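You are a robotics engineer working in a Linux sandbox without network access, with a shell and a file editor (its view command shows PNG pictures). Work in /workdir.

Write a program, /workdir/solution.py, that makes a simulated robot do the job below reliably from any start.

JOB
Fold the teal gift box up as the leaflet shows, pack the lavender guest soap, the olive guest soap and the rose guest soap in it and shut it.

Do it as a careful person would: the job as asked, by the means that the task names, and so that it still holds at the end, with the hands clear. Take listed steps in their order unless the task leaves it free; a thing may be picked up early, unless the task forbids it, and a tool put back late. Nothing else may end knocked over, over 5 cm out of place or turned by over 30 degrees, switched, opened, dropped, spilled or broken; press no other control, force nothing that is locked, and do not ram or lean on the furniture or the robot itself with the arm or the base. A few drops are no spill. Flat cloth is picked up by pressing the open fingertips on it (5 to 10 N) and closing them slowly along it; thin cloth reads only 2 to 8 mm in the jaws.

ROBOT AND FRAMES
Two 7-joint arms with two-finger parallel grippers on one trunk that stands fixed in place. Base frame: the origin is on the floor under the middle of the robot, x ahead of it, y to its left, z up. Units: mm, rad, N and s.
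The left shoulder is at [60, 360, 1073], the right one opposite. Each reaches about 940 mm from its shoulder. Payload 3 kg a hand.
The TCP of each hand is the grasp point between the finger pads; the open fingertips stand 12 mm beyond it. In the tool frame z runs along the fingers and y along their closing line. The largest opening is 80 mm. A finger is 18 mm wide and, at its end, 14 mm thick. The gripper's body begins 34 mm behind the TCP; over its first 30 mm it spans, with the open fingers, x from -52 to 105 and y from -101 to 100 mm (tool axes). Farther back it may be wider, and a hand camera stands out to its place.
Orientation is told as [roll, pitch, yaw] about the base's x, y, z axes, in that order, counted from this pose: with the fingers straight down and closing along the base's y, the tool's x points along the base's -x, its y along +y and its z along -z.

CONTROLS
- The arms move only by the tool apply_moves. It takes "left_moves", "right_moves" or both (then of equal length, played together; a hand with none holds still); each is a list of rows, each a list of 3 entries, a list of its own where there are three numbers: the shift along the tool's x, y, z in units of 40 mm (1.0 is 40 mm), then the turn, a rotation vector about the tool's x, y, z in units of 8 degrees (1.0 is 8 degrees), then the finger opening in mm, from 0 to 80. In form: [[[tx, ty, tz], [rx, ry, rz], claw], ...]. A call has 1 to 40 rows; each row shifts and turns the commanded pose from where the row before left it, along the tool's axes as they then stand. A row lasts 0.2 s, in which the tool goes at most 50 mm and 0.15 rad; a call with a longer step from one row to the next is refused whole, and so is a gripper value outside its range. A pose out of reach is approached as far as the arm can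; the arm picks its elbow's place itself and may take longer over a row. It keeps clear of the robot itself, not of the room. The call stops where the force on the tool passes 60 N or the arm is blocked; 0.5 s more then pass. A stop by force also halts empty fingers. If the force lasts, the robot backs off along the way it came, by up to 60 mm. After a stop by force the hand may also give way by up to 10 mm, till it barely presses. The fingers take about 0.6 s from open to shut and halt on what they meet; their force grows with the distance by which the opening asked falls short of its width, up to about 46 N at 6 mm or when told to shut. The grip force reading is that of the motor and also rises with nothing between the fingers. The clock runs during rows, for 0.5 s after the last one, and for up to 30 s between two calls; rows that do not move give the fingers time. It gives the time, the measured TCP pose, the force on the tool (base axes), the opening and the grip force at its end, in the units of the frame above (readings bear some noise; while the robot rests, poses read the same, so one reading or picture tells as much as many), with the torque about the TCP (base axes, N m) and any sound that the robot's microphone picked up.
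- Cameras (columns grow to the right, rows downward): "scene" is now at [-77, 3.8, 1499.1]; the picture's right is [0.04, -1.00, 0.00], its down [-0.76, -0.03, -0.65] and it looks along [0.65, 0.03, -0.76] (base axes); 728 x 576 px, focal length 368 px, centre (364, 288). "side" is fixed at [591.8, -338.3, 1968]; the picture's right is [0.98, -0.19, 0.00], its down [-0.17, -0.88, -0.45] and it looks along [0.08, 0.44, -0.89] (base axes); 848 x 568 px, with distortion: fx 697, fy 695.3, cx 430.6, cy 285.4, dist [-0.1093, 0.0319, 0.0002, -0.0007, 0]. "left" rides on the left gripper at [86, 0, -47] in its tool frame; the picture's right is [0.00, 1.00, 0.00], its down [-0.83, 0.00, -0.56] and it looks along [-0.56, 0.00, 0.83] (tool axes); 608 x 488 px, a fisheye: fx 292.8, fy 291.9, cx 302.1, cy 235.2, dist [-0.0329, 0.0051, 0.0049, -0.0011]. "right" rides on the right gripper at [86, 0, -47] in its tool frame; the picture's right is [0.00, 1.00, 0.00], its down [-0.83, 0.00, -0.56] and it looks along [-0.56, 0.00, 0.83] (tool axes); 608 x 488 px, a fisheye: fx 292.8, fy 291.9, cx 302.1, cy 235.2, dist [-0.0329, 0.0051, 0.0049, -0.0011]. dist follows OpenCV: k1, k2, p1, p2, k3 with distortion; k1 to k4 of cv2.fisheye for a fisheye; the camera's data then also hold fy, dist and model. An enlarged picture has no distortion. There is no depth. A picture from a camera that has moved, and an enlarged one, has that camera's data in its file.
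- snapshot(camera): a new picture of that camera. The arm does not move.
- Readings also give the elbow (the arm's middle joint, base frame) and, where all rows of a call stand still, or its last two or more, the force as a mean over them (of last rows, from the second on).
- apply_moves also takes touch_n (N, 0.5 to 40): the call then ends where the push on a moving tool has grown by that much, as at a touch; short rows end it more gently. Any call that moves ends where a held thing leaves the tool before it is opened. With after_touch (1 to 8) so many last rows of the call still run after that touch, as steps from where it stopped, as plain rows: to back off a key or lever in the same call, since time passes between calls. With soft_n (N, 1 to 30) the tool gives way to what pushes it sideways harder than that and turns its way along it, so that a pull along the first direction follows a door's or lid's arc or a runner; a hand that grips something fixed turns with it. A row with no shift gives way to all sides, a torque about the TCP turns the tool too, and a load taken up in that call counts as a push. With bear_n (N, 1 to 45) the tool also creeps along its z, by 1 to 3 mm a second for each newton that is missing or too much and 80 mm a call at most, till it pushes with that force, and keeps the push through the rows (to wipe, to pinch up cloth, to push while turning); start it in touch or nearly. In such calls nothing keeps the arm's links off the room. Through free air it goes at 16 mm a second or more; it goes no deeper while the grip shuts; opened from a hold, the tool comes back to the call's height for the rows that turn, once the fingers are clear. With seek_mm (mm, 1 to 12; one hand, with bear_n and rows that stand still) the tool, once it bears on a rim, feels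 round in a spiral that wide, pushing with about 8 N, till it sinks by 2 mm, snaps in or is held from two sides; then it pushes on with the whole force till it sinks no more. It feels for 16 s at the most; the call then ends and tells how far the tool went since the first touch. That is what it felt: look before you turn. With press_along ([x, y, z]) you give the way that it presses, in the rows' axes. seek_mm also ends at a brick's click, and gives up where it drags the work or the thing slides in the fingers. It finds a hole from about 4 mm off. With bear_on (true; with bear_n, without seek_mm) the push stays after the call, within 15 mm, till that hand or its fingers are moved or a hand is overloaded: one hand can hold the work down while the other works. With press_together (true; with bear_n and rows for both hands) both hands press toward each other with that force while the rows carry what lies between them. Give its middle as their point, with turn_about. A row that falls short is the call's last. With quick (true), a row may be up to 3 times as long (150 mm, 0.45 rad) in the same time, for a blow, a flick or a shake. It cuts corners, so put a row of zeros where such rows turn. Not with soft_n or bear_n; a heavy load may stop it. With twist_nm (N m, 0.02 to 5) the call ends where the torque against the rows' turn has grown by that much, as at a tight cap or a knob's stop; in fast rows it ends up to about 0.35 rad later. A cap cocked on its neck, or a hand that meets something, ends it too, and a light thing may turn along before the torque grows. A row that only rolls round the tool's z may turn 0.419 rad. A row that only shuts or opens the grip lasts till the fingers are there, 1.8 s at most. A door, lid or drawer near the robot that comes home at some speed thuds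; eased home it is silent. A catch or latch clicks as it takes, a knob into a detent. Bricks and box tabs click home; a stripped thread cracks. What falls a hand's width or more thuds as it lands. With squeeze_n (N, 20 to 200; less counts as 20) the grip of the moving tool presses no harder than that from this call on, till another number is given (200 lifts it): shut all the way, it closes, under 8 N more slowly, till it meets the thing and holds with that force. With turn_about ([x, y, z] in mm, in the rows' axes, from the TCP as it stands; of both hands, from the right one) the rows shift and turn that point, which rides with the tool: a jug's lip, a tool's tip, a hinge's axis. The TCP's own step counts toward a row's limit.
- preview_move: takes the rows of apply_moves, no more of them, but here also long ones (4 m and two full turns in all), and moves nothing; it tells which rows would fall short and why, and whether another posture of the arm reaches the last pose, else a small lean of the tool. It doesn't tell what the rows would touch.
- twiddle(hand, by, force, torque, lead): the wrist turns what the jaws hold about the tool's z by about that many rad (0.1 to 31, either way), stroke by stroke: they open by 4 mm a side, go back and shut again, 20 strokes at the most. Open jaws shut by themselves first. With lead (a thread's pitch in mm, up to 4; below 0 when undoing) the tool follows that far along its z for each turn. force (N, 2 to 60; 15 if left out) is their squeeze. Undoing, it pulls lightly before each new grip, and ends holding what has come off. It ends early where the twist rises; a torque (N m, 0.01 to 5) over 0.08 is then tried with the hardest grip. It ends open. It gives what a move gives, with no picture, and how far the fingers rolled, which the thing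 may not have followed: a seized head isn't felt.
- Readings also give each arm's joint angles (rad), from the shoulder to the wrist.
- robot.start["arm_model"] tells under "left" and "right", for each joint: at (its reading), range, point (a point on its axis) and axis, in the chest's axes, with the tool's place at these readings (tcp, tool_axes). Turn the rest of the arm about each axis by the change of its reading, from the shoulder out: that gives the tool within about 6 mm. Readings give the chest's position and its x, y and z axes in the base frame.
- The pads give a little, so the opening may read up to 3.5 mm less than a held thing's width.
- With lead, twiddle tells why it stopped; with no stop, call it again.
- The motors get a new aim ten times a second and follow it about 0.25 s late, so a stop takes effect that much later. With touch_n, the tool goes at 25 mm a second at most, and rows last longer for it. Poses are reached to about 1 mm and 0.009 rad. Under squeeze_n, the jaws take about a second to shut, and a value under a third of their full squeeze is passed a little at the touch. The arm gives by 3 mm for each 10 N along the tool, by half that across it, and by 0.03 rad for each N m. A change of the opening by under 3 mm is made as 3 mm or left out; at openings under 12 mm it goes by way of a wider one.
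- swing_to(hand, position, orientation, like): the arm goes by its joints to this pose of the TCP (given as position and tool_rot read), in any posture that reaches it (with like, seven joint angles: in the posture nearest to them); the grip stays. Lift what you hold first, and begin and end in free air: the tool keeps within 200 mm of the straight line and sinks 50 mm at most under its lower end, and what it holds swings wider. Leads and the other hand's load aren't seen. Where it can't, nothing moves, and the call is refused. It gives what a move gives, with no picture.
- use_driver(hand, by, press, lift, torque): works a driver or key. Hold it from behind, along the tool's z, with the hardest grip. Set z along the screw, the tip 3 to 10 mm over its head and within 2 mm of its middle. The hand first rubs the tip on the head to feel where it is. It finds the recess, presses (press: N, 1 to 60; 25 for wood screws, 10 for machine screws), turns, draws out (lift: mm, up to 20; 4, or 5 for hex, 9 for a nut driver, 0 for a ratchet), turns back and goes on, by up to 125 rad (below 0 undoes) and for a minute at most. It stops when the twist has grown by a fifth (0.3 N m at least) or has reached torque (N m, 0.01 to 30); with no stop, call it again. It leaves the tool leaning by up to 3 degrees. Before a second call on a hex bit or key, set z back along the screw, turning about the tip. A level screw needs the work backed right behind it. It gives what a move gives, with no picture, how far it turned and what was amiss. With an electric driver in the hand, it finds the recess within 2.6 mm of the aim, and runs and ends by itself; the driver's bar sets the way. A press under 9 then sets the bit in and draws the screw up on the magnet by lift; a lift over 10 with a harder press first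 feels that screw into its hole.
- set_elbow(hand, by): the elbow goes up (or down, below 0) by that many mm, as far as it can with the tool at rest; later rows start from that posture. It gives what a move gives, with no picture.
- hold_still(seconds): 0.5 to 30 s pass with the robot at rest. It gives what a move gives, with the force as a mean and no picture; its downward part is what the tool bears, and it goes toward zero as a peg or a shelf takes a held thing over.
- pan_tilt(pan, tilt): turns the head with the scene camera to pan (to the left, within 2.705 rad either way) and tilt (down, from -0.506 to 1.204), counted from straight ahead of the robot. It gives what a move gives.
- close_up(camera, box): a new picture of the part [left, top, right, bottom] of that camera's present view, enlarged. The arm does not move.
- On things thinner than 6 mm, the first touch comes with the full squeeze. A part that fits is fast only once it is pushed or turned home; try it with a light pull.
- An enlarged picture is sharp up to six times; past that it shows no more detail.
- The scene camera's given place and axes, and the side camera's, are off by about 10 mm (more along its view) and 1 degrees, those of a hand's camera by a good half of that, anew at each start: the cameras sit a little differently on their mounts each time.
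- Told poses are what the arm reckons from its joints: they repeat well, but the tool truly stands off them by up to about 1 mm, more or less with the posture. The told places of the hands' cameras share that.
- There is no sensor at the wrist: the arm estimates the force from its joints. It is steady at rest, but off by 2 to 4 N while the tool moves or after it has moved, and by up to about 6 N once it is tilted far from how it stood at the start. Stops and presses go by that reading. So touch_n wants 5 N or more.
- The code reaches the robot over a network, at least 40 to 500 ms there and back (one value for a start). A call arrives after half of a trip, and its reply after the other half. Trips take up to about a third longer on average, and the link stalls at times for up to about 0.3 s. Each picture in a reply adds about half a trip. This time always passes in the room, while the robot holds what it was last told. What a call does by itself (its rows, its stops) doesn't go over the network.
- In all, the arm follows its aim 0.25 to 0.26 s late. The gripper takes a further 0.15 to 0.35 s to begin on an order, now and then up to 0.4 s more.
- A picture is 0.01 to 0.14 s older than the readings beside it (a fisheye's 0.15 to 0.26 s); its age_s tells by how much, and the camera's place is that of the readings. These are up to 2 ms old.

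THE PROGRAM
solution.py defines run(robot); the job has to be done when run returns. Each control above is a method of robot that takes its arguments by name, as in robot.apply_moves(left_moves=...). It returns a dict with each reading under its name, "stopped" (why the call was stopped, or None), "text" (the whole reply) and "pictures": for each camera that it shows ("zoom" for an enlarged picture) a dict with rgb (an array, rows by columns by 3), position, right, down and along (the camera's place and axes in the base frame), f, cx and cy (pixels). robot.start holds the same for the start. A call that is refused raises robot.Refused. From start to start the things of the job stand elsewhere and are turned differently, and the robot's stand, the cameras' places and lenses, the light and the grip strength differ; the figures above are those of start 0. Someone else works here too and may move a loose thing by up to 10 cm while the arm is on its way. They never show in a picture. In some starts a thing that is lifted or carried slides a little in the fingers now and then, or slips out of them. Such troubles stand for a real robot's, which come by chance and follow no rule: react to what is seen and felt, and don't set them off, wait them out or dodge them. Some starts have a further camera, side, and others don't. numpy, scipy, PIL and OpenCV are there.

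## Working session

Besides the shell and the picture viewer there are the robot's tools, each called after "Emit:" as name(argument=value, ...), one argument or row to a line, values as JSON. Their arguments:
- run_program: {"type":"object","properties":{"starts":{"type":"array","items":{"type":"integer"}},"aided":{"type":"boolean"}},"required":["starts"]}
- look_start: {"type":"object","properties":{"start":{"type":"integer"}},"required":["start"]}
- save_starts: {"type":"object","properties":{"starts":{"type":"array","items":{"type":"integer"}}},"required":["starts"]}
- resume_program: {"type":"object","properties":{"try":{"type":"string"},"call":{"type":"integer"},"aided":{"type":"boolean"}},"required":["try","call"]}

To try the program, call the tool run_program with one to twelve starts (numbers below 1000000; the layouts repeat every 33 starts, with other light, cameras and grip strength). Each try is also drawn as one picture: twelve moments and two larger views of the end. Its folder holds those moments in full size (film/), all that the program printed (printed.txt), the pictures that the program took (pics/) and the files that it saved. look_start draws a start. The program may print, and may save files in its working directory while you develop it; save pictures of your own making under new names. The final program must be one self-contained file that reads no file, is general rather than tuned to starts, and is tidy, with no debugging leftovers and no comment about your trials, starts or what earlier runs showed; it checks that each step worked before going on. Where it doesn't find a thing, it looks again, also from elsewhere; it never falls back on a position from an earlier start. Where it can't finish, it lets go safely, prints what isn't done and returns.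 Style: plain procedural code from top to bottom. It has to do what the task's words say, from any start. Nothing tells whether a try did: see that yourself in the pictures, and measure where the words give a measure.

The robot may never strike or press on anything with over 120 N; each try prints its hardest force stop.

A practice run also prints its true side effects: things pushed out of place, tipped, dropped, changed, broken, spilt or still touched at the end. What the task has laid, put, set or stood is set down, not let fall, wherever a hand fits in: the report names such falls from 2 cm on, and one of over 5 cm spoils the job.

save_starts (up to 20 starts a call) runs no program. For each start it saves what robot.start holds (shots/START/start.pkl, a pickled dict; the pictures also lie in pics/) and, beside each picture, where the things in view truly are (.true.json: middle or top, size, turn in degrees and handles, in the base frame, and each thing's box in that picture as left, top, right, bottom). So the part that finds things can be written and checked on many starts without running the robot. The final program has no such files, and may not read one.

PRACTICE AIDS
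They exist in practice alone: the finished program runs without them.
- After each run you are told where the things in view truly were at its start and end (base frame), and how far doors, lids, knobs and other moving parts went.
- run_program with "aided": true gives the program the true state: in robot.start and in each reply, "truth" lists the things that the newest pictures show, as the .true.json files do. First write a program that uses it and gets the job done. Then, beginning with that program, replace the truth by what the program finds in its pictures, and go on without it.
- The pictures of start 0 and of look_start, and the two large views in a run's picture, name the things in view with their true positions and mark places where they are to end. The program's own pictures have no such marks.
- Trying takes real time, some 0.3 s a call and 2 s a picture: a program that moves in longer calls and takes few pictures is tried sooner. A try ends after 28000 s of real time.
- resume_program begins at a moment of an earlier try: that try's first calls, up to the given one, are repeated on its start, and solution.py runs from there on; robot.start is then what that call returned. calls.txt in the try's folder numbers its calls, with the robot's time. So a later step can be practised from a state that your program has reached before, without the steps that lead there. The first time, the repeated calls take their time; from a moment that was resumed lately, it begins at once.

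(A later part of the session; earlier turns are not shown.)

Emit:
run_program(
  starts=[72,79,80,81,82,84,85,109],
)

```text
start 72: the program ran to its end; ended at 1369 s after 665 calls; force stops 0; side effects: none; picture: runs/062_start72/film.png
truly, at the start (base frame, mm): teal gift box middle [673.0, 318.0, 746.0], turned -162.0 degrees; lavender guest soap middle [673.0, -58.0, 765.0], turned -85.0 degrees; teal gift box inside top [673.0, 316.0, 747.0], turned -162.0 degrees; olive guest soap middle [745.0, -55.0, 765.0], turned -88.0 degrees; rose guest soap middle [817.0, -52.0, 765.0], turned -91.0 degrees; teal gift box right side middle [558.0, 281.0, 746.0], turned to 0.0 degrees (shut 90.0, open 0.0); teal gift box right front ear middle [531.0, 364.0, 746.0], turned to -0.0 degrees (shut 90.0, open 0.0); teal gift box right back ear middle [585.0, 200.0, 746.0], turned to 0.0 degrees (shut 90.0, open 0.0); teal gift box right lid wing middle [621.0, 123.0, 746.0], turned to 0.0 degrees (shut 90.0, open 0.0); hand towel middle [774.0, -334.0, 1177.0], its own corners [[656.0, -360.0, 1049.0], [891.0, -322.0, 1051.0], [885.0, -300.0, 1059.0], [657.0, -348.0, 1060.0]], 6% lying open; teal gift box front wall middle [646.0, 399.0, 746.0], turned to -0.0 degrees (shut 90.0, open 0.0); teal gift box back wall middle [699.0, 236.0, 746.0], turned to -0.0 degrees (shut 90.0, open 0.0); soap drying board middle [745.0, -55.0, 749.0], turned -88.0 degrees; teal gift box wall top middle [638.0, 426.0, 746.0], turned to -0.0 degrees (shut 90.0, open 0.0); teal gift box inner wall middle [630.0, 451.0, 746.0], turned to -0.0 degrees (shut 90.0, open 0.0); teal gift box lid middle [724.0, 160.0, 746.0], turned to -0.0 degrees (shut 90.0, open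 0.0)
truly, at the end (base frame, mm): teal gift box middle [577.0, 164.0, 746.0], turned 5.0 degrees; lavender guest soap middle [617.0, 176.0, 758.0], turned -86.0 degrees; teal gift box inside top [577.0, 166.0, 747.0], turned 5.0 degrees; olive guest soap middle [571.0, 173.0, 758.0], turned -85.0 degrees; rose guest soap middle [528.0, 169.0, 758.0], turned 95.0 degrees; teal gift box left back ear middle [503.0, 217.0, 770.0], turned to 89.5 degrees (shut 90.0, open 0.0); hand towel middle [774.0, -334.0, 1177.0], its own corners [[656.0, -360.0, 1049.0], [891.0, -322.0, 1051.0], [885.0, -300.0, 1059.0], [657.0, -348.0, 1060.0]], 6% lying open; teal gift box back wall middle [572.0, 227.0, 770.0], turned to 87.6 degrees (shut 90.0, open 0.0); teal gift box left lid wing middle [487.0, 162.0, 773.0], turned to 96.2 degrees (shut 90.0, open 0.0)
truly, parts that move: teal gift box right side turns from 90 (shut) to 0 (open) degrees: 0 at the start, 0 to 134.6 on the way, 89.8 at the end; teal gift box right front ear turns from 90 (shut) to 0 (open) degrees: -0 at the start, -0.9 to 126.6 on the way, 89.6 at the end; teal gift box right back ear turns from 90 (shut) to 0 (open) degrees: 0 at the start, -0.8 to 150.1 on the way, 89.5 at the end; teal gift box right lid wing turns from 90 (shut) to 0 (open) degrees: 0 at the start, 0 to 170 on the way, 98.5 at the end; teal gift box front wall turns from 90 (shut) to 0 (open) degrees: -0 at the start, -0 to 90.5 on the way, 89.4 at the end; teal gift box back wall turns from 90 (shut) to 0 (open) degrees: -0 at the start, -0.5 to 90.5 on the way, 87.6 at the end; teal gift box wall top turns from 90 (shut) to 0 (open) degrees: -0 at the start, -0.6 to 98.2 on the way, 89.9 at the end; teal gift box inner wall turns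 from 90 (shut) to 0 (open) degrees: -0 at the start, -0.3 to 112.9 on the way, 89.2 at the end
pack_soap: the fingers did not get the olive soap
shut_lid: the lid did not stay shut
The box is folded, packed and shut.

start 79: the program ran to its end; ended at 1176 s after 586 calls; force stops 0; side effects: none; picture: runs/062_start79/film.png
truly, at the start (base frame, mm): teal gift box middle [626.0, 175.0, 743.0], turned -83.0 degrees; lavender guest soap middle [749.0, -143.0, 762.0], turned -19.0 degrees; teal gift box inside top [628.0, 175.0, 744.0], turned -83.0 degrees; olive guest soap middle [776.0, -77.0, 762.0], turned -22.0 degrees; rose guest soap middle [803.0, -10.0, 762.0], turned -25.0 degrees; teal gift box right front ear middle [554.0, 45.0, 743.0], turned to -0.0 degrees (shut 90.0, open 0.0); soap drying board middle [776.0, -77.0, 746.0], turned -22.0 degrees; teal gift box right side middle [640.0, 55.0, 743.0], turned to 0.0 degrees (shut 90.0, open 0.0); teal gift box left front ear middle [525.0, 284.0, 743.0], turned to -0.0 degrees (shut 90.0, open 0.0); teal gift box left side middle [612.0, 295.0, 743.0], turned to 0.0 degrees (shut 90.0, open 0.0); teal gift box front wall middle [541.0, 165.0, 743.0], turned to -0.0 degrees (shut 90.0, open 0.0); teal gift box wall top middle [514.0, 162.0, 743.0], turned to -0.0 degrees (shut 90.0, open 0.0); hand towel middle [724.0, -410.0, 1174.0], its own corners [[604.0, -426.0, 1046.0], [842.0, -408.0, 1048.0], [837.0, -385.0, 1056.0], [606.0, -415.0, 1057.0]], 6% lying open; teal gift box inner wall middle [487.0, 159.0, 743.0], turned to -0.0 degrees (shut 90.0, open 0.0); teal gift box left back ear middle [697.0, 305.0, 743.0], turned to 0.0 degrees (shut 90.0, open 0.0);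 teal gift box back wall middle [711.0, 185.0, 743.0], turned to -0.0 degrees (shut 90.0, open 0.0)
truly, at the end (base frame, mm): teal gift box middle [601.0, 98.0, 743.0], turned 5.0 degrees; lavender guest soap middle [642.0, 110.0, 755.0], turned -85.0 degrees; teal gift box inside top [601.0, 100.0, 744.0], turned 5.0 degrees; olive guest soap middle [601.0, 107.0, 755.0], turned -86.0 degrees; rose guest soap middle [560.0, 104.0, 755.0], turned -87.0 degrees; hand towel middle [724.0, -410.0, 1174.0], its own corners [[604.0, -426.0, 1046.0], [842.0, -408.0, 1048.0], [837.0, -385.0, 1056.0], [606.0, -415.0, 1057.0]], 6% lying open
truly, parts that move: teal gift box right front ear turns from 90 (shut) to 0 (open) degrees: -0 at the start, -0.1 to 131.6 on the way, 89.6 at the end; teal gift box right side turns from 90 (shut) to 0 (open) degrees: 0 at the start, 0 to 134.2 on the way, 89.4 at the end; teal gift box left front ear turns from 90 (shut) to 0 (open) degrees: -0 at the start, -2.1 to 130.6 on the way, 89.6 at the end; teal gift box left side turns from 90 (shut) to 0 (open) degrees: 0 at the start, 0 to 135.4 on the way, 89.4 at the end; teal gift box front wall turns from 90 (shut) to 0 (open) degrees: -0 at the start, -0 to 95.1 on the way, 89.4 at the end; teal gift box wall top turns from 90 (shut) to 0 (open) degrees: -0 at the start, -0.9 to 87 on the way, 86.8 at the end; teal gift box inner wall turns from 90 (shut) to 0 (open) degrees: -0 at the start, -0.9 to 120.6 on the way, 92.3 at the end; teal gift box left back ear turns from 90 (shut) to 0 (open) degrees: 0 at the start, -2.1 to 150.1 on the way, 89.8 at the end
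pack_soap: the fingers did not get down beside the olive soap
The box is folded, packed and shut.

start 80: the program ran to its end; ended at 976 s after 483 calls; force stops 0; side effects: none; picture: runs/062_start80/film.png
truly, at the start (base frame, mm): teal gift box middle [600.0, -25.0, 742.0], turned -34.0 degrees; lavender guest soap middle [562.0, -360.0, 761.0], turned -68.0 degrees; teal gift box inside top [601.0, -23.0, 744.0], turned -34.0 degrees; olive guest soap middle [630.0, -336.0, 761.0], turned -71.0 degrees; rose guest soap middle [698.0, -313.0, 761.0], turned -74.0 degrees; teal gift box left lid wing middle [603.0, 177.0, 742.0], turned to 0.0 degrees (shut 90.0, open 0.0); teal gift box lid middle [692.0, 114.0, 742.0], turned to -0.0 degrees (shut 90.0, open 0.0); teal gift box back wall middle [648.0, 47.0, 742.0], turned to -0.0 degrees (shut 90.0, open 0.0); teal gift box left back ear middle [547.0, 113.0, 742.0], turned to 0.0 degrees (shut 90.0, open 0.0); teal gift box lid flap middle [735.0, 177.0, 742.0], turned to 0.0 degrees (shut 90.0, open 0.0); teal gift box left side middle [500.0, 42.0, 742.0], turned to 0.0 degrees (shut 90.0, open 0.0); teal gift box right lid wing middle [785.0, 55.0, 742.0], turned to 0.0 degrees (shut 90.0, open 0.0); teal gift box right back ear middle [748.0, -20.0, 742.0], turned to 0.0 degrees (shut 90.0, open 0.0); hand towel middle [512.0, -666.0, 1173.0], its own corners [[393.0, -646.0, 1045.0], [626.0, -698.0, 1047.0], [628.0, -675.0, 1055.0], [398.0, -636.0, 1057.0]], 6% lying open; teal gift box right side middle [701.0, -91.0, 742.0], turned to 0.0 degrees (shut 90.0, open 0.0); teal gift box front wall middle [553.0, -96.0, 742.0], turned to -0.0 degrees (shut 90.0, open 0.0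)
truly, at the end (base frame, mm): teal gift box middle [568.0, -74.0, 742.0], turned -16.0 degrees; lavender guest soap middle [611.0, -78.0, 754.0], turned -107.0 degrees; teal gift box inside top [569.0, -73.0, 744.0], turned -16.0 degrees; olive guest soap middle [571.0, -67.0, 754.0], turned -107.0 degrees; rose guest soap middle [533.0, -55.0, 754.0], turned -107.0 degrees; teal gift box left front ear middle [487.0, -112.0, 766.0], turned to 89.6 degrees (shut 90.0, open 0.0); teal gift box wall top middle [552.0, -130.0, 790.0], turned to 90.1 degrees (shut 90.0, open 0.0); hand towel middle [512.0, -666.0, 1173.0], its own corners [[393.0, -646.0, 1045.0], [626.0, -698.0, 1047.0], [628.0, -675.0, 1055.0], [398.0, -636.0, 1057.0]], 6% lying open; teal gift box front wall middle [551.0, -134.0, 766.0], turned to 89.4 degrees (shut 90.0, open 0.0); teal gift box inner wall middle [553.0, -127.0, 767.0], turned to 89.1 degrees (shut 90.0, open 0.0); teal gift box lid flap middle [554.0, -122.0, 765.0], turned to 84.4 degrees (shut 90.0, open 0.0); teal gift box left side middle [475.0, -47.0, 766.0], turned to 89.7 degrees (shut 90.0, open 0.0); teal gift box left lid wing middle [484.0, -44.0, 770.0], turned to 99.6 degrees (shut 90.0, open 0.0); teal gift box lid middle [570.0, -67.0, 787.0], turned to 95.2 degrees (shut 90.0, open 0.0)
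truly, parts that move: teal gift box left lid wing turns from 90 (shut) to 0 (open) degrees: 0 at the start, 0 to 171 on the way, 99.6 at the end; teal gift box lid turns from 90 (shut) to 0 (open) degrees: -0 at the start, -0.4 to 95.2 on the way, 95.2 at the end; teal gift box back wall turns from 90 (shut) to 0 (open) degrees: -0 at the start, -0.5 to 90.5 on the way, 87.6 at the end; teal gift box left back ear turns from 90 (shut) to 0 (open) degrees: 0 at the start, 0 to 150.4 on the way, 89.4 at the end; teal gift box lid flap turns from 90 (shut) to 0 (open) degrees: 0 at the start, 0 to 114.7 on the way, 84.4 at the end; teal gift box left side turns from 90 (shut) to 0 (open) degrees: 0 at the start, 0 to 133.3 on the way, 89.7 at the end; teal gift box right lid wing turns from 90 (shut) to 0 (open) degrees: 0 at the start, 0 to 171 on the way, 99 at the end; teal gift box right back ear turns from 90 (shut) to 0 (open) degrees: 0 at the start, -0.1 to 151.8 on the way, 89.5 at the end
The box is folded, packed and shut.

start 81: the program ran to its end; ended at 1114 s after 499 calls; force stops 0; side effects: none; picture: runs/062_start81/film.png
truly, at the start (base frame, mm): teal gift box middle [561.0, 67.0, 746.0], turned -127.0 degrees; lavender guest soap middle [519.0, -186.0, 765.0], turned -147.0 degrees; teal gift box inside top [562.0, 66.0, 747.0], turned -127.0 degrees; olive guest soap middle [554.0, -249.0, 765.0], turned -150.0 degrees; rose guest soap middle [590.0, -311.0, 765.0], turned -153.0 degrees; hand towel middle [523.0, -535.0, 1177.0], its own corners [[403.0, -521.0, 1049.0], [638.0, -562.0, 1051.0], [639.0, -539.0, 1059.0], [408.0, -511.0, 1060.0]], 6% lying open; soap drying board middle [554.0, -249.0, 749.0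], turned -150.0 degrees; teal gift box front wall middle [493.0, 119.0, 746.0], turned to -0.0 degrees (shut 90.0, open 0.0); teal gift box wall top middle [471.0, 136.0, 746.0], turned to -0.0 degrees (shut 90.0, open 0.0); teal gift box right front ear middle [418.0, 24.0, 746.0], turned to -0.0 degrees (shut 90.0, open 0.0); teal gift box inner wall middle [450.0, 152.0, 746.0], turned to -0.0 degrees (shut 90.0, open 0.0); teal gift box right side middle [488.0, -29.0, 746.0], turned to 0.0 degrees (shut 90.0, open 0.0); teal gift box back wall middle [629.0, 15.0, 746.0], turned to -0.0 degrees (shut 90.0, open 0.0); teal gift box right back ear middle [556.0, -80.0, 746.0], turned to 0.0 degrees (shut 90.0, open 0.0); teal gift box left front ear middle [565.0, 216.0, 746.0], turned to -0.0 degrees (shut 90.0, open 0.0); teal gift box left side middle [634.0, 163.0, 746.0], turned to 0.0 degrees (shut 90.0, open 0.0)
truly, at the end (base frame, mm): teal gift box middle [613.0, 39.0, 746.0], turned -10.0 degrees; lavender guest soap middle [655.0, 35.0, 758.0], turned 80.0 degrees; teal gift box inside top [613.0, 40.0, 747.0], turned -10.0 degrees; olive guest soap middle [618.0, 41.0, 766.0], turned 80.0 degrees; rose guest soap middle [580.0, 48.0, 758.0], turned 80.0 degrees; hand towel middle [523.0, -535.0, 1177.0], its own corners [[403.0, -521.0, 1049.0], [638.0, -562.0, 1051.0], [639.0, -539.0, 1059.0], [408.0, -511.0, 1060.0]], 6% lying open; soap drying board middle [554.0, -249.0, 749.0], turned -150.0 degrees
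truly, parts that move: teal gift box front wall turns from 90 (shut) to 0 (open) degrees: -0 at the start, -0 to 92.7 on the way, 89.4 at the end; teal gift box wall top turns from 90 (shut) to 0 (open) degrees: -0 at the start, -0 to 98.1 on the way, 89.8 at the end; teal gift box right front ear turns from 90 (shut) to 0 (open) degrees: -0 at the start, -0 to 132.4 on the way, 89.6 at the end; teal gift box inner wall turns from 90 (shut) to 0 (open) degrees: -0 at the start, -0 to 107.1 on the way, 89.3 at the end; teal gift box right side turns from 90 (shut) to 0 (open) degrees: 0 at the start, 0 to 133.9 on the way, 89.8 at the end; teal gift box back wall turns from 90 (shut) to 0 (open) degrees: -0 at the start, -0.6 to 90.5 on the way, 87.6 at the end; teal gift box right back ear turns from 90 (shut) to 0 (open) degrees: 0 at the start, 0 to 149.6 on the way, 89.4 at the end; teal gift box left front ear turns from 90 (shut) to 0 (open) degrees: -0 at the start, -3.3 to 123.4 on the way, 89.6 at the end
The box is folded, packed and shut.

start 82: the program ran to its end; ended at 1230 s after 600 calls; force stops 0; side effects: none; picture: runs/062_start82/film.png
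truly, at the start (base frame, mm): teal gift box middle [551.0, 91.0, 745.0], turned 106.0 degrees; lavender guest soap middle [546.0, -267.0, 764.0], turned 70.0 degrees; teal gift box inside top [550.0, 91.0, 746.0], turned 106.0 degrees; olive guest soap middle [480.0, -239.0, 764.0], turned 67.0 degrees; rose guest soap middle [414.0, -211.0, 764.0], turned 64.0 degrees; teal gift box front wall middle [634.0, 115.0, 745.0], turned to -0.0 degrees (shut 90.0, open 0.0); teal gift box back wall middle [469.0, 68.0, 745.0], turned to -0.0 degrees (shut 90.0, open 0.0); teal gift box wall top middle [660.0, 123.0, 745.0], turned to 0.0 degrees (shut 90.0, open 0.0); teal gift box right side middle [518.0, 207.0, 745.0], turned to 0.0 degrees (shut 90.0, open 0.0); teal gift box left side middle [585.0, -25.0, 745.0], turned to -0.0 degrees (shut 90.0, open 0.0); teal gift box inner wall middle [686.0, 130.0, 745.0], turned to 0.0 degrees (shut 90.0, open 0.0); teal gift box right front ear middle [602.0, 231.0, 745.0], turned to -0.0 degrees (shut 90.0, open 0.0); teal gift box right back ear middle [436.0, 184.0, 745.0], turned to 0.0 degrees (shut 90.0, open 0.0); hand towel middle [443.0, -577.0, 1176.0], its own corners [[325.0, -554.0, 1048.0], [556.0, -613.0, 1050.0], [559.0, -590.0, 1058.0], [330.0, -544.0, 1059.0]], 6% lying open; teal gift box left front ear middle [669.0, 0.0, 745.0], turned to -0.0 degrees (shut 90.0, open 0.0); teal gift box left back ear middle [503.0, -48.0, 745.0], turned to 0.0 degrees (shut 90.0, open 0.0)
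truly, at the end (base frame, mm): teal gift box middle [630.0, -14.0, 745.0], turned 0.0 degrees; lavender guest soap middle [670.0, -5.0, 757.0], turned 89.0 degrees; teal gift box inside top [630.0, -12.0, 746.0], turned 0.0 degrees; olive guest soap middle [628.0, -6.0, 757.0], turned 89.0 degrees; rose guest soap middle [587.0, -4.0, 757.0], turned -91.0 degrees; hand towel middle [443.0, -577.0, 1176.0], its own corners [[325.0, -554.0, 1048.0], [556.0, -613.0, 1050.0], [559.0, -590.0, 1058.0], [330.0, -544.0, 1059.0]], 6% lying open; soap drying board middle [480.0, -239.0, 748.0], turned 67.0 degrees
truly, parts that move: teal gift box front wall turns from 90 (shut) to 0 (open) degrees: -0 at the start, -0 to 90.6 on the way, 89.4 at the end; teal gift box back wall turns from 90 (shut) to 0 (open) degrees: -0 at the start, -0.6 to 90.5 on the way, 87.6 at the end; teal gift box wall top turns from 90 (shut) to 0 (open) degrees: 0 at the start, 0 to 98.2 on the way, 91 at the end; teal gift box right side turns from 90 (shut) to 0 (open) degrees: 0 at the start, 0 to 134.6 on the way, 89.8 at the end; teal gift box left side turns from 90 (shut) to 0 (open) degrees: -0 at the start, -0 to 134.6 on the way, 89.8 at the end; teal gift box inner wall turns from 90 (shut) to 0 (open) degrees: 0 at the start, 0 to 111.3 on the way, 88.1 at the end; teal gift box right front ear turns from 90 (shut) to 0 (open) degrees: -0 at the start, -0.8 to 131.5 on the way, 89.6 at the end; teal gift box right back ear turns from 90 (shut) to 0 (open) degrees: 0 at the start, -0.8 to 150.8 on the way, 89.4 at the end
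The box is folded, packed and shut.

start 84: the program ran to its end; ended at 1134 s after 538 calls; force stops 0; side effects: none; picture: runs/062_start84/film.png
truly, at the start (base frame, mm): teal gift box middle [519.0, 292.0, 750.0], turned -7.0 degrees; lavender guest soap middle [468.0, -38.0, 769.0], turned -84.0 degrees; teal gift box inside top [520.0, 294.0, 751.0], turned -7.0 degrees; olive guest soap middle [540.0, -35.0, 769.0], turned -87.0 degrees; rose guest soap middle [612.0, -31.0, 769.0], turned -90.0 degrees; teal gift box left side middle [400.0, 307.0, 750.0], turned to 0.0 degrees (shut 90.0, open 0.0); teal gift box left back ear middle [410.0, 392.0, 750.0], turned to 0.0 degrees (shut 90.0, open 0.0); teal gift box back wall middle [530.0, 378.0, 750.0], turned to -0.0 degrees (shut 90.0, open 0.0); teal gift box left lid wing middle [431.0, 474.0, 750.0], turned to 0.0 degrees (shut 90.0, open 0.0); teal gift box left front ear middle [389.0, 220.0, 750.0], turned to -0.0 degrees (shut 90.0, open 0.0); teal gift box lid middle [539.0, 458.0, 750.0], turned to -0.0 degrees (shut 90.0, open 0.0); teal gift box front wall middle [509.0, 207.0, 750.0], turned to -0.0 degrees (shut 90.0, open 0.0); teal gift box wall top middle [506.0, 180.0, 750.0], turned to -0.0 degrees (shut 90.0, open 0.0); soap drying board middle [540.0, -35.0, 753.0], turned -87.0 degrees; teal gift box inner wall middle [502.0, 153.0, 750.0], turned to -0.0 degrees (shut 90.0, open 0.0); teal gift box right side middle [639.0, 278.0, 750.0], turned to 0.0 degrees (shut 90.0, open 0.0)
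truly, at the end (base frame, mm): teal gift box middle [482.0, 204.0, 750.0], turned 9.0 degrees; lavender guest soap middle [521.0, 219.0, 762.0], turned -81.0 degrees; teal gift box inside top [482.0, 206.0, 751.0], turned 9.0 degrees; olive guest soap middle [481.0, 213.0, 762.0], turned -81.0 degrees; rose guest soap middle [440.0, 207.0, 762.0], turned -81.0 degrees; hand towel middle [694.0, -367.0, 1181.0], its own corners [[577.0, -400.0, 1053.0], [810.0, -348.0, 1055.0], [802.0, -326.0, 1063.0], [577.0, -389.0, 1064.0]], 6% lying open; teal gift box left back ear middle [404.0, 251.0, 774.0], turned to 89.4 degrees (shut 90.0, open 0.0); teal gift box back wall middle [472.0, 266.0, 774.0], turned to 87.6 degrees (shut 90.0, open 0.0); teal gift box lid middle [481.0, 211.0, 795.0], turned to 95.1 degrees (shut 90.0, open 0.0); teal gift box right back ear middle [541.0, 273.0, 774.0], turned to 89.4 degrees (shut 90.0, open 0.0); teal gift box left lid wing middle [393.0, 195.0, 778.0], turned to 99.8 degrees (shut 90.0, open 0.0); teal gift box left side middle [387.0, 189.0, 774.0], turned to 89.7 degrees (shut 90.0, open 0.0); teal gift box right lid wing middle [570.0, 224.0, 778.0], turned to 97.6 degrees (shut 90.0, open 0.0); small yellow t-shirt middle [599.0, 719.0, 778.0], its own corners (two of the hem, then the upper outer ends) [[551.0, 690.0, 750.0], [547.0, 754.0, 750.0], [557.0, 807.0, 749.0], [646.0, 713.0, 749.0]], the middle of its top edge [575.0, 766.0, 781.0], 21% lying open; teal gift box wall top middle [491.0, 147.0, 798.0], turned to 90.5 degrees (shut 90.0, open 0.0); teal gift box right side middle [577.0, 220.0, 774.0], turned to 89.7 degrees (shut 90.0, open 0.0)
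truly, parts that move: teal gift box left side turns from 90 (shut) to 0 (open) degrees: 0 at the start, 0 to 135.6 on the way, 89.7 at the end; teal gift box left back ear turns from 90 (shut) to 0 (open) degrees: 0 at the start, -2.5 to 149.1 on the way, 89.4 at the end; teal gift box back wall turns from 90 (shut) to 0 (open) degrees: -0 at the start, -0.6 to 90.5 on the way, 87.6 at the end; teal gift box left lid wing turns from 90 (shut) to 0 (open) degrees: 0 at the start, 0 to 170.9 on the way, 99.8 at the end; teal gift box left front ear turns from 90 (shut) to 0 (open) degrees: -0 at the start, -2.5 to 127.4 on the way, 89.6 at the end; teal gift box lid turns from 90 (shut) to 0 (open) degrees: -0 at the start, -0.3 to 95.1 on the way, 95.1 at the end; teal gift box front wall turns from 90 (shut) to 0 (open) degrees: -0 at the start, -0 to 93.1 on the way, 89.4 at the end; teal gift box wall top turns from 90 (shut) to 0 (open) degrees: -0 at the start, -0 to 98.3 on the way, 90.5 at the end
pack_soap: the fingers did not get the rose soap
The box is folded, packed and shut.

start 85: the program ran to its end; ended at 1397 s after 631 calls; force stops 0; side effects: none; picture: runs/062_start85/film.png
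truly, at the start (base frame, mm): teal gift box middle [578.0, 254.0, 747.0], turned 20.0 degrees; lavender guest soap middle [659.0, -68.0, 766.0], turned -35.0 degrees; teal gift box inside top [578.0, 256.0, 748.0], turned 20.0 degrees; olive guest soap middle [703.0, -11.0, 766.0], turned -38.0 degrees; rose guest soap middle [747.0, 46.0, 766.0], turned -41.0 degrees; teal gift box lid middle [523.0, 411.0, 747.0], turned to -0.0 degrees (shut 90.0, open 0.0); teal gift box lid flap middle [497.0, 482.0, 747.0], turned to 0.0 degrees (shut 90.0, open 0.0); teal gift box right lid wing middle [625.0, 450.0, 747.0], turned to 0.0 degrees (shut 90.0, open 0.0); teal gift box back wall middle [550.0, 335.0, 747.0], turned to -0.0 degrees (shut 90.0, open 0.0); soap drying board middle [703.0, -11.0, 750.0], turned -38.0 degrees; hand towel middle [744.0, -344.0, 1178.0], its own corners [[627.0, -376.0, 1050.0], [861.0, -327.0, 1052.0], [854.0, -305.0, 1060.0], [628.0, -364.0, 1061.0]], 6% lying open; teal gift box right back ear middle [663.0, 375.0, 747.0], turned to 0.0 degrees (shut 90.0, open 0.0); teal gift box left lid wing middle [418.0, 377.0, 747.0], turned to 0.0 degrees (shut 90.0, open 0.0); teal gift box left back ear middle [436.0, 294.0, 747.0], turned to 0.0 degrees (shut 90.0, open 0.0); teal gift box right side middle [692.0, 295.0, 747.0], turned to 0.0 degrees (shut 90.0, open 0.0); teal gift box inner wall middle [625.0, 122.0, 747.0], turned to -0.0 degrees (shut 90.0, open 0.0)
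truly, at the end (base frame, mm): teal gift box middle [547.0, 151.0, 747.0], turned 11.0 degrees; lavender guest soap middle [585.0, 167.0, 759.0], turned -81.0 degrees; teal gift box inside top [547.0, 153.0, 748.0], turned 11.0 degrees; olive guest soap middle [543.0, 160.0, 759.0], turned -80.0 degrees; rose guest soap middle [503.0, 154.0, 759.0], turned 100.0 degrees; hand towel middle [744.0, -344.0, 1178.0], its own corners [[627.0, -376.0, 1050.0], [861.0, -327.0, 1052.0], [854.0, -305.0, 1060.0], [628.0, -364.0, 1061.0]], 6% lying open; teal gift box left back ear middle [468.0, 196.0, 771.0], turned to 89.4 degrees (shut 90.0, open 0.0); teal gift box back wall middle [536.0, 213.0, 771.0], turned to 87.6 degrees (shut 90.0, open 0.0)
truly, parts that move: teal gift box lid turns from 90 (shut) to 0 (open) degrees: -0 at the start, -0.4 to 95.4 on the way, 95.2 at the end; teal gift box lid flap turns from 90 (shut) to 0 (open) degrees: 0 at the start, 0 to 114.7 on the way, 84.4 at the end; teal gift box right lid wing turns from 90 (shut) to 0 (open) degrees: 0 at the start, 0 to 169.3 on the way, 97.5 at the end; teal gift box back wall turns from 90 (shut) to 0 (open) degrees: -0 at the start, -0.6 to 90.5 on the way, 87.6 at the end; teal gift box right back ear turns from 90 (shut) to 0 (open) degrees: 0 at the start, -0.4 to 150.5 on the way, 89.4 at the end; teal gift box left lid wing turns from 90 (shut) to 0 (open) degrees: 0 at the start, -0.1 to 170.6 on the way, 99.3 at the end; teal gift box left back ear turns from 90 (shut) to 0 (open) degrees: 0 at the start, -2.2 to 149.4 on the way, 89.4 at the end; teal gift box right side turns from 90 (shut) to 0 (open) degrees: 0 at the start, 0 to 134.4 on the way, 89.8 at the end
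shut_lid: the lid did not stay shut
shut_lid: the lid did not stay shut
shut_lid: the lid did not stay shut
shut_lid: the lid did not stay shut
Not done: shutting the lid

start 109: the program ran to its end; ended at 1074 s after 536 calls; force stops 0; side effects: none; picture: runs/062_start109/film.png
truly, at the start (base frame, mm): teal gift box middle [583.0, 199.0, 743.0], turned -34.0 degrees; lavender guest soap middle [587.0, -118.0, 762.0], turned 143.0 degrees; teal gift box inside top [584.0, 200.0, 744.0], turned -34.0 degrees; olive guest soap middle [540.0, -173.0, 762.0], turned 140.0 degrees; rose guest soap middle [493.0, -228.0, 762.0], turned 137.0 degrees; soap drying board middle [540.0, -173.0, 746.0], turned 140.0 degrees; hand towel middle [604.0, -461.0, 1174.0], its own corners [[485.0, -479.0, 1046.0], [723.0, -458.0, 1048.0], [718.0, -436.0, 1056.0], [487.0, -468.0, 1057.0]], 6% lying open; teal gift box left side middle [482.0, 265.0, 743.0], turned to 0.0 degrees (shut 90.0, open 0.0); teal gift box left front ear middle [434.0, 192.0, 743.0], turned to -0.0 degrees (shut 90.0, open 0.0); teal gift box front wall middle [536.0, 127.0, 743.0], turned to -0.0 degrees (shut 90.0, open 0.0); teal gift box left back ear middle [530.0, 336.0, 743.0], turned to 0.0 degrees (shut 90.0, open 0.0); teal gift box back wall middle [630.0, 270.0, 743.0], turned to -0.0 degrees (shut 90.0, open 0.0); teal gift box wall top middle [521.0, 104.0, 743.0], turned to -0.0 degrees (shut 90.0, open 0.0); teal gift box inner wall middle [506.0, 82.0, 743.0], turned to -0.0 degrees (shut 90.0, open 0.0); teal gift box right side middle [684.0, 132.0, 743.0], turned to 0.0 degrees (shut 90.0, open 0.0); teal gift box left lid wing middle [585.0, 400.0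, 743.0], turned to 0.0 degrees (shut 90.0, open 0.0)
truly, at the end (base frame, mm): teal gift box middle [510.0, 139.0, 743.0], turned 10.0 degrees; lavender guest soap middle [549.0, 153.0, 755.0], turned 99.0 degrees; teal gift box inside top [510.0, 141.0, 744.0], turned 10.0 degrees; olive guest soap middle [506.0, 146.0, 755.0], turned 99.0 degrees; rose guest soap middle [466.0, 141.0, 755.0], turned 99.0 degrees; hand towel middle [604.0, -461.0, 1174.0], its own corners [[485.0, -479.0, 1046.0], [723.0, -458.0, 1048.0], [718.0, -436.0, 1056.0], [487.0, -468.0, 1057.0]], 6% lying open; teal gift box left back ear middle [431.0, 184.0, 767.0], turned to 89.6 degrees (shut 90.0, open 0.0); soap drying board middle [540.0, -173.0, 746.0], turned 140.0 degrees; teal gift box back wall middle [499.0, 200.0, 767.0], turned to 90.1 degrees (shut 90.0, open 0.0); small yellow t-shirt middle [655.0, 628.0, 771.0], its own corners (two of the hem, then the upper outer ends) [[603.0, 605.0, 743.0], [608.0, 669.0, 742.0], [625.0, 720.0, 742.0], [701.0, 615.0, 742.0]], the middle of its top edge [637.0, 677.0, 774.0], 21% lying open
truly, parts that move: teal gift box left side turns from 90 (shut) to 0 (open) degrees: 0 at the start, 0 to 134.7 on the way, 89.4 at the end; teal gift box left front ear turns from 90 (shut) to 0 (open) degrees: -0 at the start, -1 to 129.8 on the way, 89.6 at the end; teal gift box front wall turns from 90 (shut) to 0 (open) degrees: -0 at the start, -0 to 95 on the way, 89.4 at the end; teal gift box left back ear turns from 90 (shut) to 0 (open) degrees: 0 at the start, -0.9 to 149.9 on the way, 89.6 at the end; teal gift box back wall turns from 90 (shut) to 0 (open) degrees: -0 at the start, -0.6 to 90.6 on the way, 90.1 at the end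; teal gift box wall top turns from 90 (shut) to 0 (open) degrees: -0 at the start, -0.1 to 87.9 on the way, 87.7 at the end; teal gift box inner wall turns from 90 (shut) to 0 (open) degrees: -0 at the start, -0.1 to 117.9 on the way, 91.5 at the end; teal gift box right side turns from 90 (shut) to 0 (open) degrees: 0 at the start, 0 to 134.4 on the way, 89.4 at the end
pack_soap: the fingers did not get the olive soap
The box is folded, packed and shut.
```

```bash
cd /workdir; for r in 062_start85 062_start72; do echo == $r; awk '/## done 20/{f=1} f' runs/$r/log.txt | grep -E '##|shut_lid ' | cut -c1-200; done; echo; for r in runs/06[012]_*; do echo $r $(awk '/## done 20/{f=1} f' $r/log.txt | grep '## look' | sed -E 's/.*look ([0-9./]+).*(BW=[0-9]+) (LID=[0-9]+).*/\1 \2 \3;/'); done
```

```text
== 062_start85
## done 20 check_soaps 507 t1062
## look 0.79/0.48 534 [540.5 172.3   9.4] LS=90 RS=90 LFE=90 RFE=90 LBE=90 RBE=90 FW=90 WT=90 IW=90 BW=85 LID=88 LW=99 RW=98 FL=90
538 t1147 shut_lid L [  0.3 -34.1  51.7] F [0 0 0] g59.9
## look 0.73/0.51/0.70/0.29/0.92/0.20/0.50/0.29 547 [543.2 161.2  10.7] LS=90 RS=90 LFE=90 RFE=90 LBE=90 RBE=90 FW=90 WT=90 IW=90 BW=75 LID=25 LW=99 RW=-0 FL=0
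## PRINT shut_lid: the lid did not stay shut
## look 0.93/0.93 548 [540.7 172.7  10. ] LS=90 RS=90 LFE=90 RFE=90 LBE=90 RBE=90 FW=90 WT=90 IW=90 BW=75 LID=25 LW=99 RW=-0 FL=0
## look 0.65/0.96 575 [542.8 165.5  10.2] LS=90 RS=90 LFE=90 RFE=90 LBE=90 RBE=90 FW=90 WT=90 IW=90 BW=90 LID=10 LW=99 RW=-0 FL=0
## PRINT shut_lid: the lid did not stay shut
## look 0.93/0.93 576 [544.2 165.6  10. ] LS=90 RS=90 LFE=90 RFE=90 LBE=90 RBE=90 FW=90 WT=90 IW=90 BW=90 LID=10 LW=99 RW=-0 FL=0
## look 0.63/1.00 603 [544.8 157.5  10.4] LS=90 RS=90 LFE=90 RFE=90 LBE=90 RBE=90 FW=90 WT=90 IW=90 BW=85 LID=15 LW=99 RW=-0 FL=0
## PRINT shut_lid: the lid did not stay shut
## look 0.97/0.97 604 [545.  157.4  10.7] LS=90 RS=90 LFE=90 RFE=90 LBE=90 RBE=90 FW=90 WT=90 IW=90 BW=85 LID=15 LW=99 RW=-0 FL=0
## look 0.63/0.95 631 [549.  141.7  11. ] LS=90 RS=90 LFE=90 RFE=90 LBE=90 RBE=90 FW=90 WT=90 IW=90 BW=75 LID=25 LW=99 RW=-0 FL=0
## PRINT shut_lid: the lid did not stay shut
## PRINT Not done: shutting the lid
== 062_start72
## done 20 check_soaps 617 t1244
## look 0.82/0.82 644 [575.2 170.2   4.9] LS=90 RS=90 LFE=90 RFE=90 LBE=90 RBE=90 FW=90 WT=90 IW=90 BW=86 LID=86 LW=99 RW=99 FL=65
648 t1327 shut_lid L [  0.1 -35.2  51.9] F [-2  2  2] g59.8
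## look 0.84/0.81 654 [575.2 169.3   4.9] LS=90 RS=90 LFE=90 RFE=90 LBE=90 RBE=90 FW=90 WT=90 IW=90 BW=88 LID=83 LW=99 RW=99 FL=70
## PRINT shut_lid: the lid did not stay shut
## look 0.85/0.85 655 [575.5 169.2   4.9] LS=90 RS=90 LFE=90 RFE=90 LBE=90 RBE=90 FW=90 WT=90 IW=90 BW=88 LID=83 LW=99 RW=99 FL=70
659 t1354 shut_lid L [ -0.9 -35.3  51.5] F [-1  1  2] g59.8
## look 0.95/0.86 665 [575.6 167.7   4.9] LS=90 RS=90 LFE=90 RFE=90 LBE=90 RBE=90 FW=90 WT=90 IW=90 BW=87 LID=87 LW=99 RW=99 FL=70
## done 21 shut_lid 665 t1369
## PRINT The box is folded, packed and shut.

runs/060_start66
runs/060_start67
runs/060_start68
runs/060_start69
runs/060_start70
runs/060_start73
runs/060_start74
runs/060_start75
runs/061_start106 1.00/1.00 BW=90 LID=90; 1.00/1.00 BW=90 LID=90;
runs/061_start107 0.95/0.87 BW=90 LID=90; 0.96/1.00 BW=90 LID=90;
runs/061_start108 1.00/1.00 BW=90 LID=90; 1.00/1.00 BW=90 LID=90;
runs/061_start71 1.00/1.00 BW=90 LID=90; 1.00/1.00 BW=90 LID=90;
runs/061_start72
runs/061_start76 0.89/0.93 BW=90 LID=90; 1.00/0.94 BW=90 LID=90;
runs/061_start77 1.00/0.95 BW=90 LID=90; 1.00/0.97 BW=90 LID=90;
runs/061_start78 0.96/0.97 BW=88 LID=88; 1.00/0.84 BW=90 LID=90;
runs/061_start83 0.96/0.89 BW=88 LID=88; 0.93/0.87 BW=87 LID=87;
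runs/062_start109 0.87/0.96 BW=90 LID=90; 1.00/1.00 BW=90 LID=90;
runs/062_start72 0.82/0.82 BW=86 LID=86; 0.84/0.81 BW=88 LID=83; 0.85/0.85 BW=88 LID=83; 0.95/0.86 BW=87 LID=87;
runs/062_start79 0.91/0.88 BW=90 LID=90; 0.91/0.94 BW=90 LID=90;
runs/062_start80 1.00/1.00 BW=90 LID=90; 1.00/1.00 BW=90 LID=90;
runs/062_start81 1.00/1.00 BW=90 LID=90; 1.00/0.97 BW=90 LID=90;
runs/062_start82 0.83/0.80 BW=88 LID=87; 0.92/0.80 BW=91 LID=92;
runs/062_start84 1.00/1.00 BW=90 LID=90; 1.00/1.00 BW=90 LID=90;
runs/062_start85 0.79/0.48 BW=85 LID=88; 0.73/0.51/0.70/0.29/0.92/0.20/0.50/0.29 BW=75 LID=25; 0.93/0.93 BW=75 LID=25; 0.65/0.96 BW=90 LID=10; 0.93/0.93 BW=90 LID=10; 0.63/1.00 BW=85 LID=15; 0.97/0.97 BW=85 LID=15; 0.63/0.95 BW=75 LID=25;
```

View /workdir/runs/062_start85/film.png

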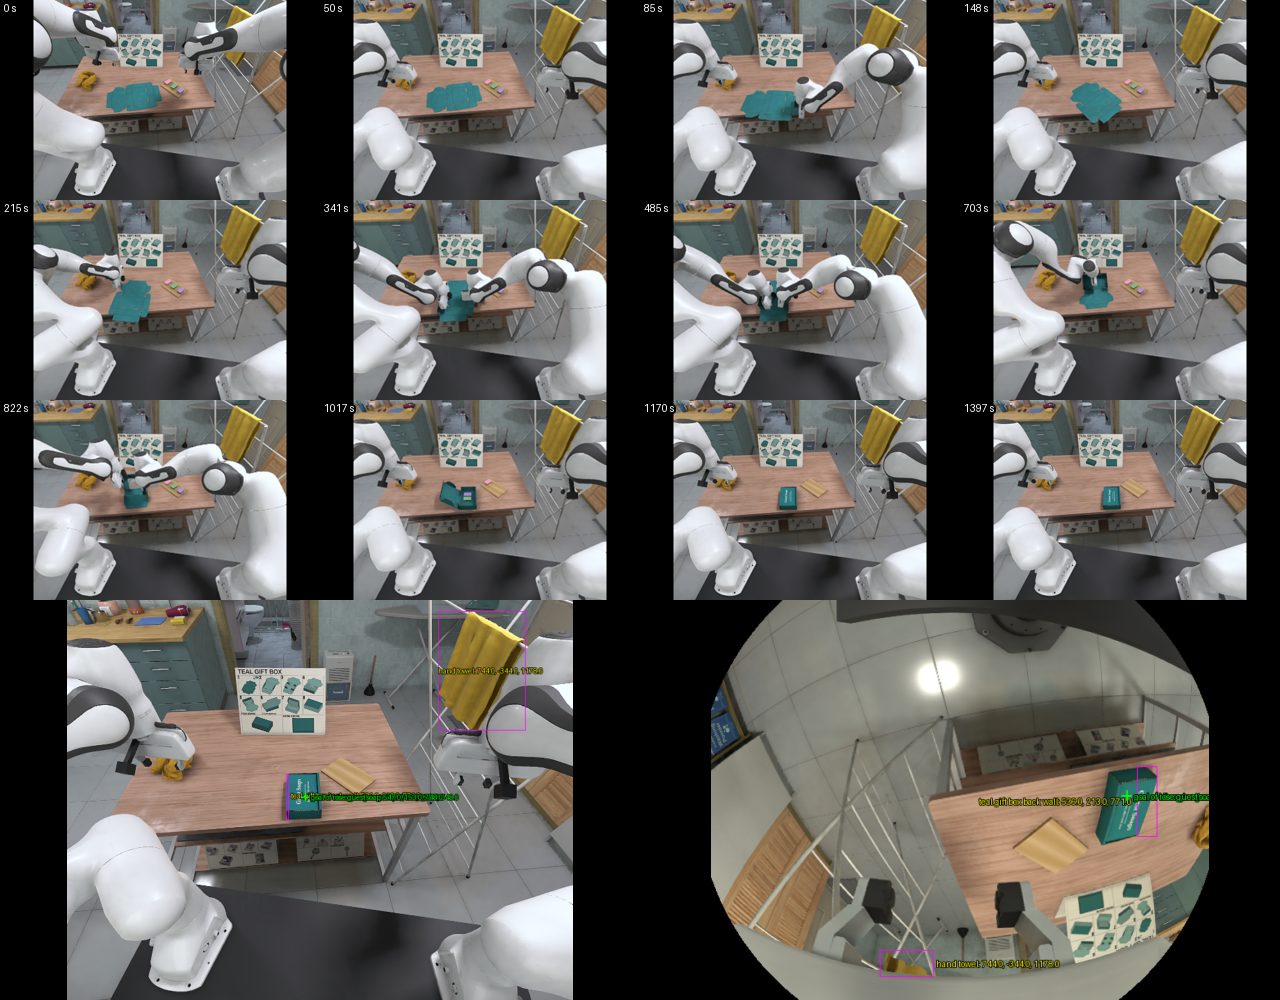

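```bash
cd /workdir && ls runs/062_start85/*.jpg | tail -12; ls runs/062_start85/pics | tail -22; python - <<'E'
import cv2,numpy as np
fs=['062_start85/look534','062_start85/look547','062_start85/look575','062_start72/look654','062_start72/look665']
import glob
fs=['runs/'+f+'.jpg' for f in fs]+[sorted(glob.glob('runs/062_start82/look*.jpg'))[-2]]
ims=[cv2.resize(cv2.imread(f),(560,480)) for f in fs]
cv2.imwrite('/tmp/a.png',np.vstack([np.hstack(ims[:3]),np.hstack(ims[3:])]))
E
```

```text
runs/062_start85/look431.jpg
runs/062_start85/look455.jpg
runs/062_start85/look480.jpg
runs/062_start85/look503.jpg
runs/062_start85/look534.jpg
runs/062_start85/look547.jpg
runs/062_start85/look548.jpg
runs/062_start85/look575.jpg
runs/062_start85/look576.jpg
runs/062_start85/look603.jpg
runs/062_start85/look604.jpg
runs/062_start85/look631.jpg
591_zoom.json
591_zoom.png
601_zoom.json
601_zoom.png
602_zoom.json
602_zoom.png
603_scene.json
603_scene.png
604_zoom.json
604_zoom.png
605_zoom.json
605_zoom.png
633_zoom.json
633_zoom.png
634_zoom.json
634_zoom.png
662_zoom.json
662_zoom.png
663_zoom.json
663_zoom.png
691_zoom.json
691_zoom.png
```

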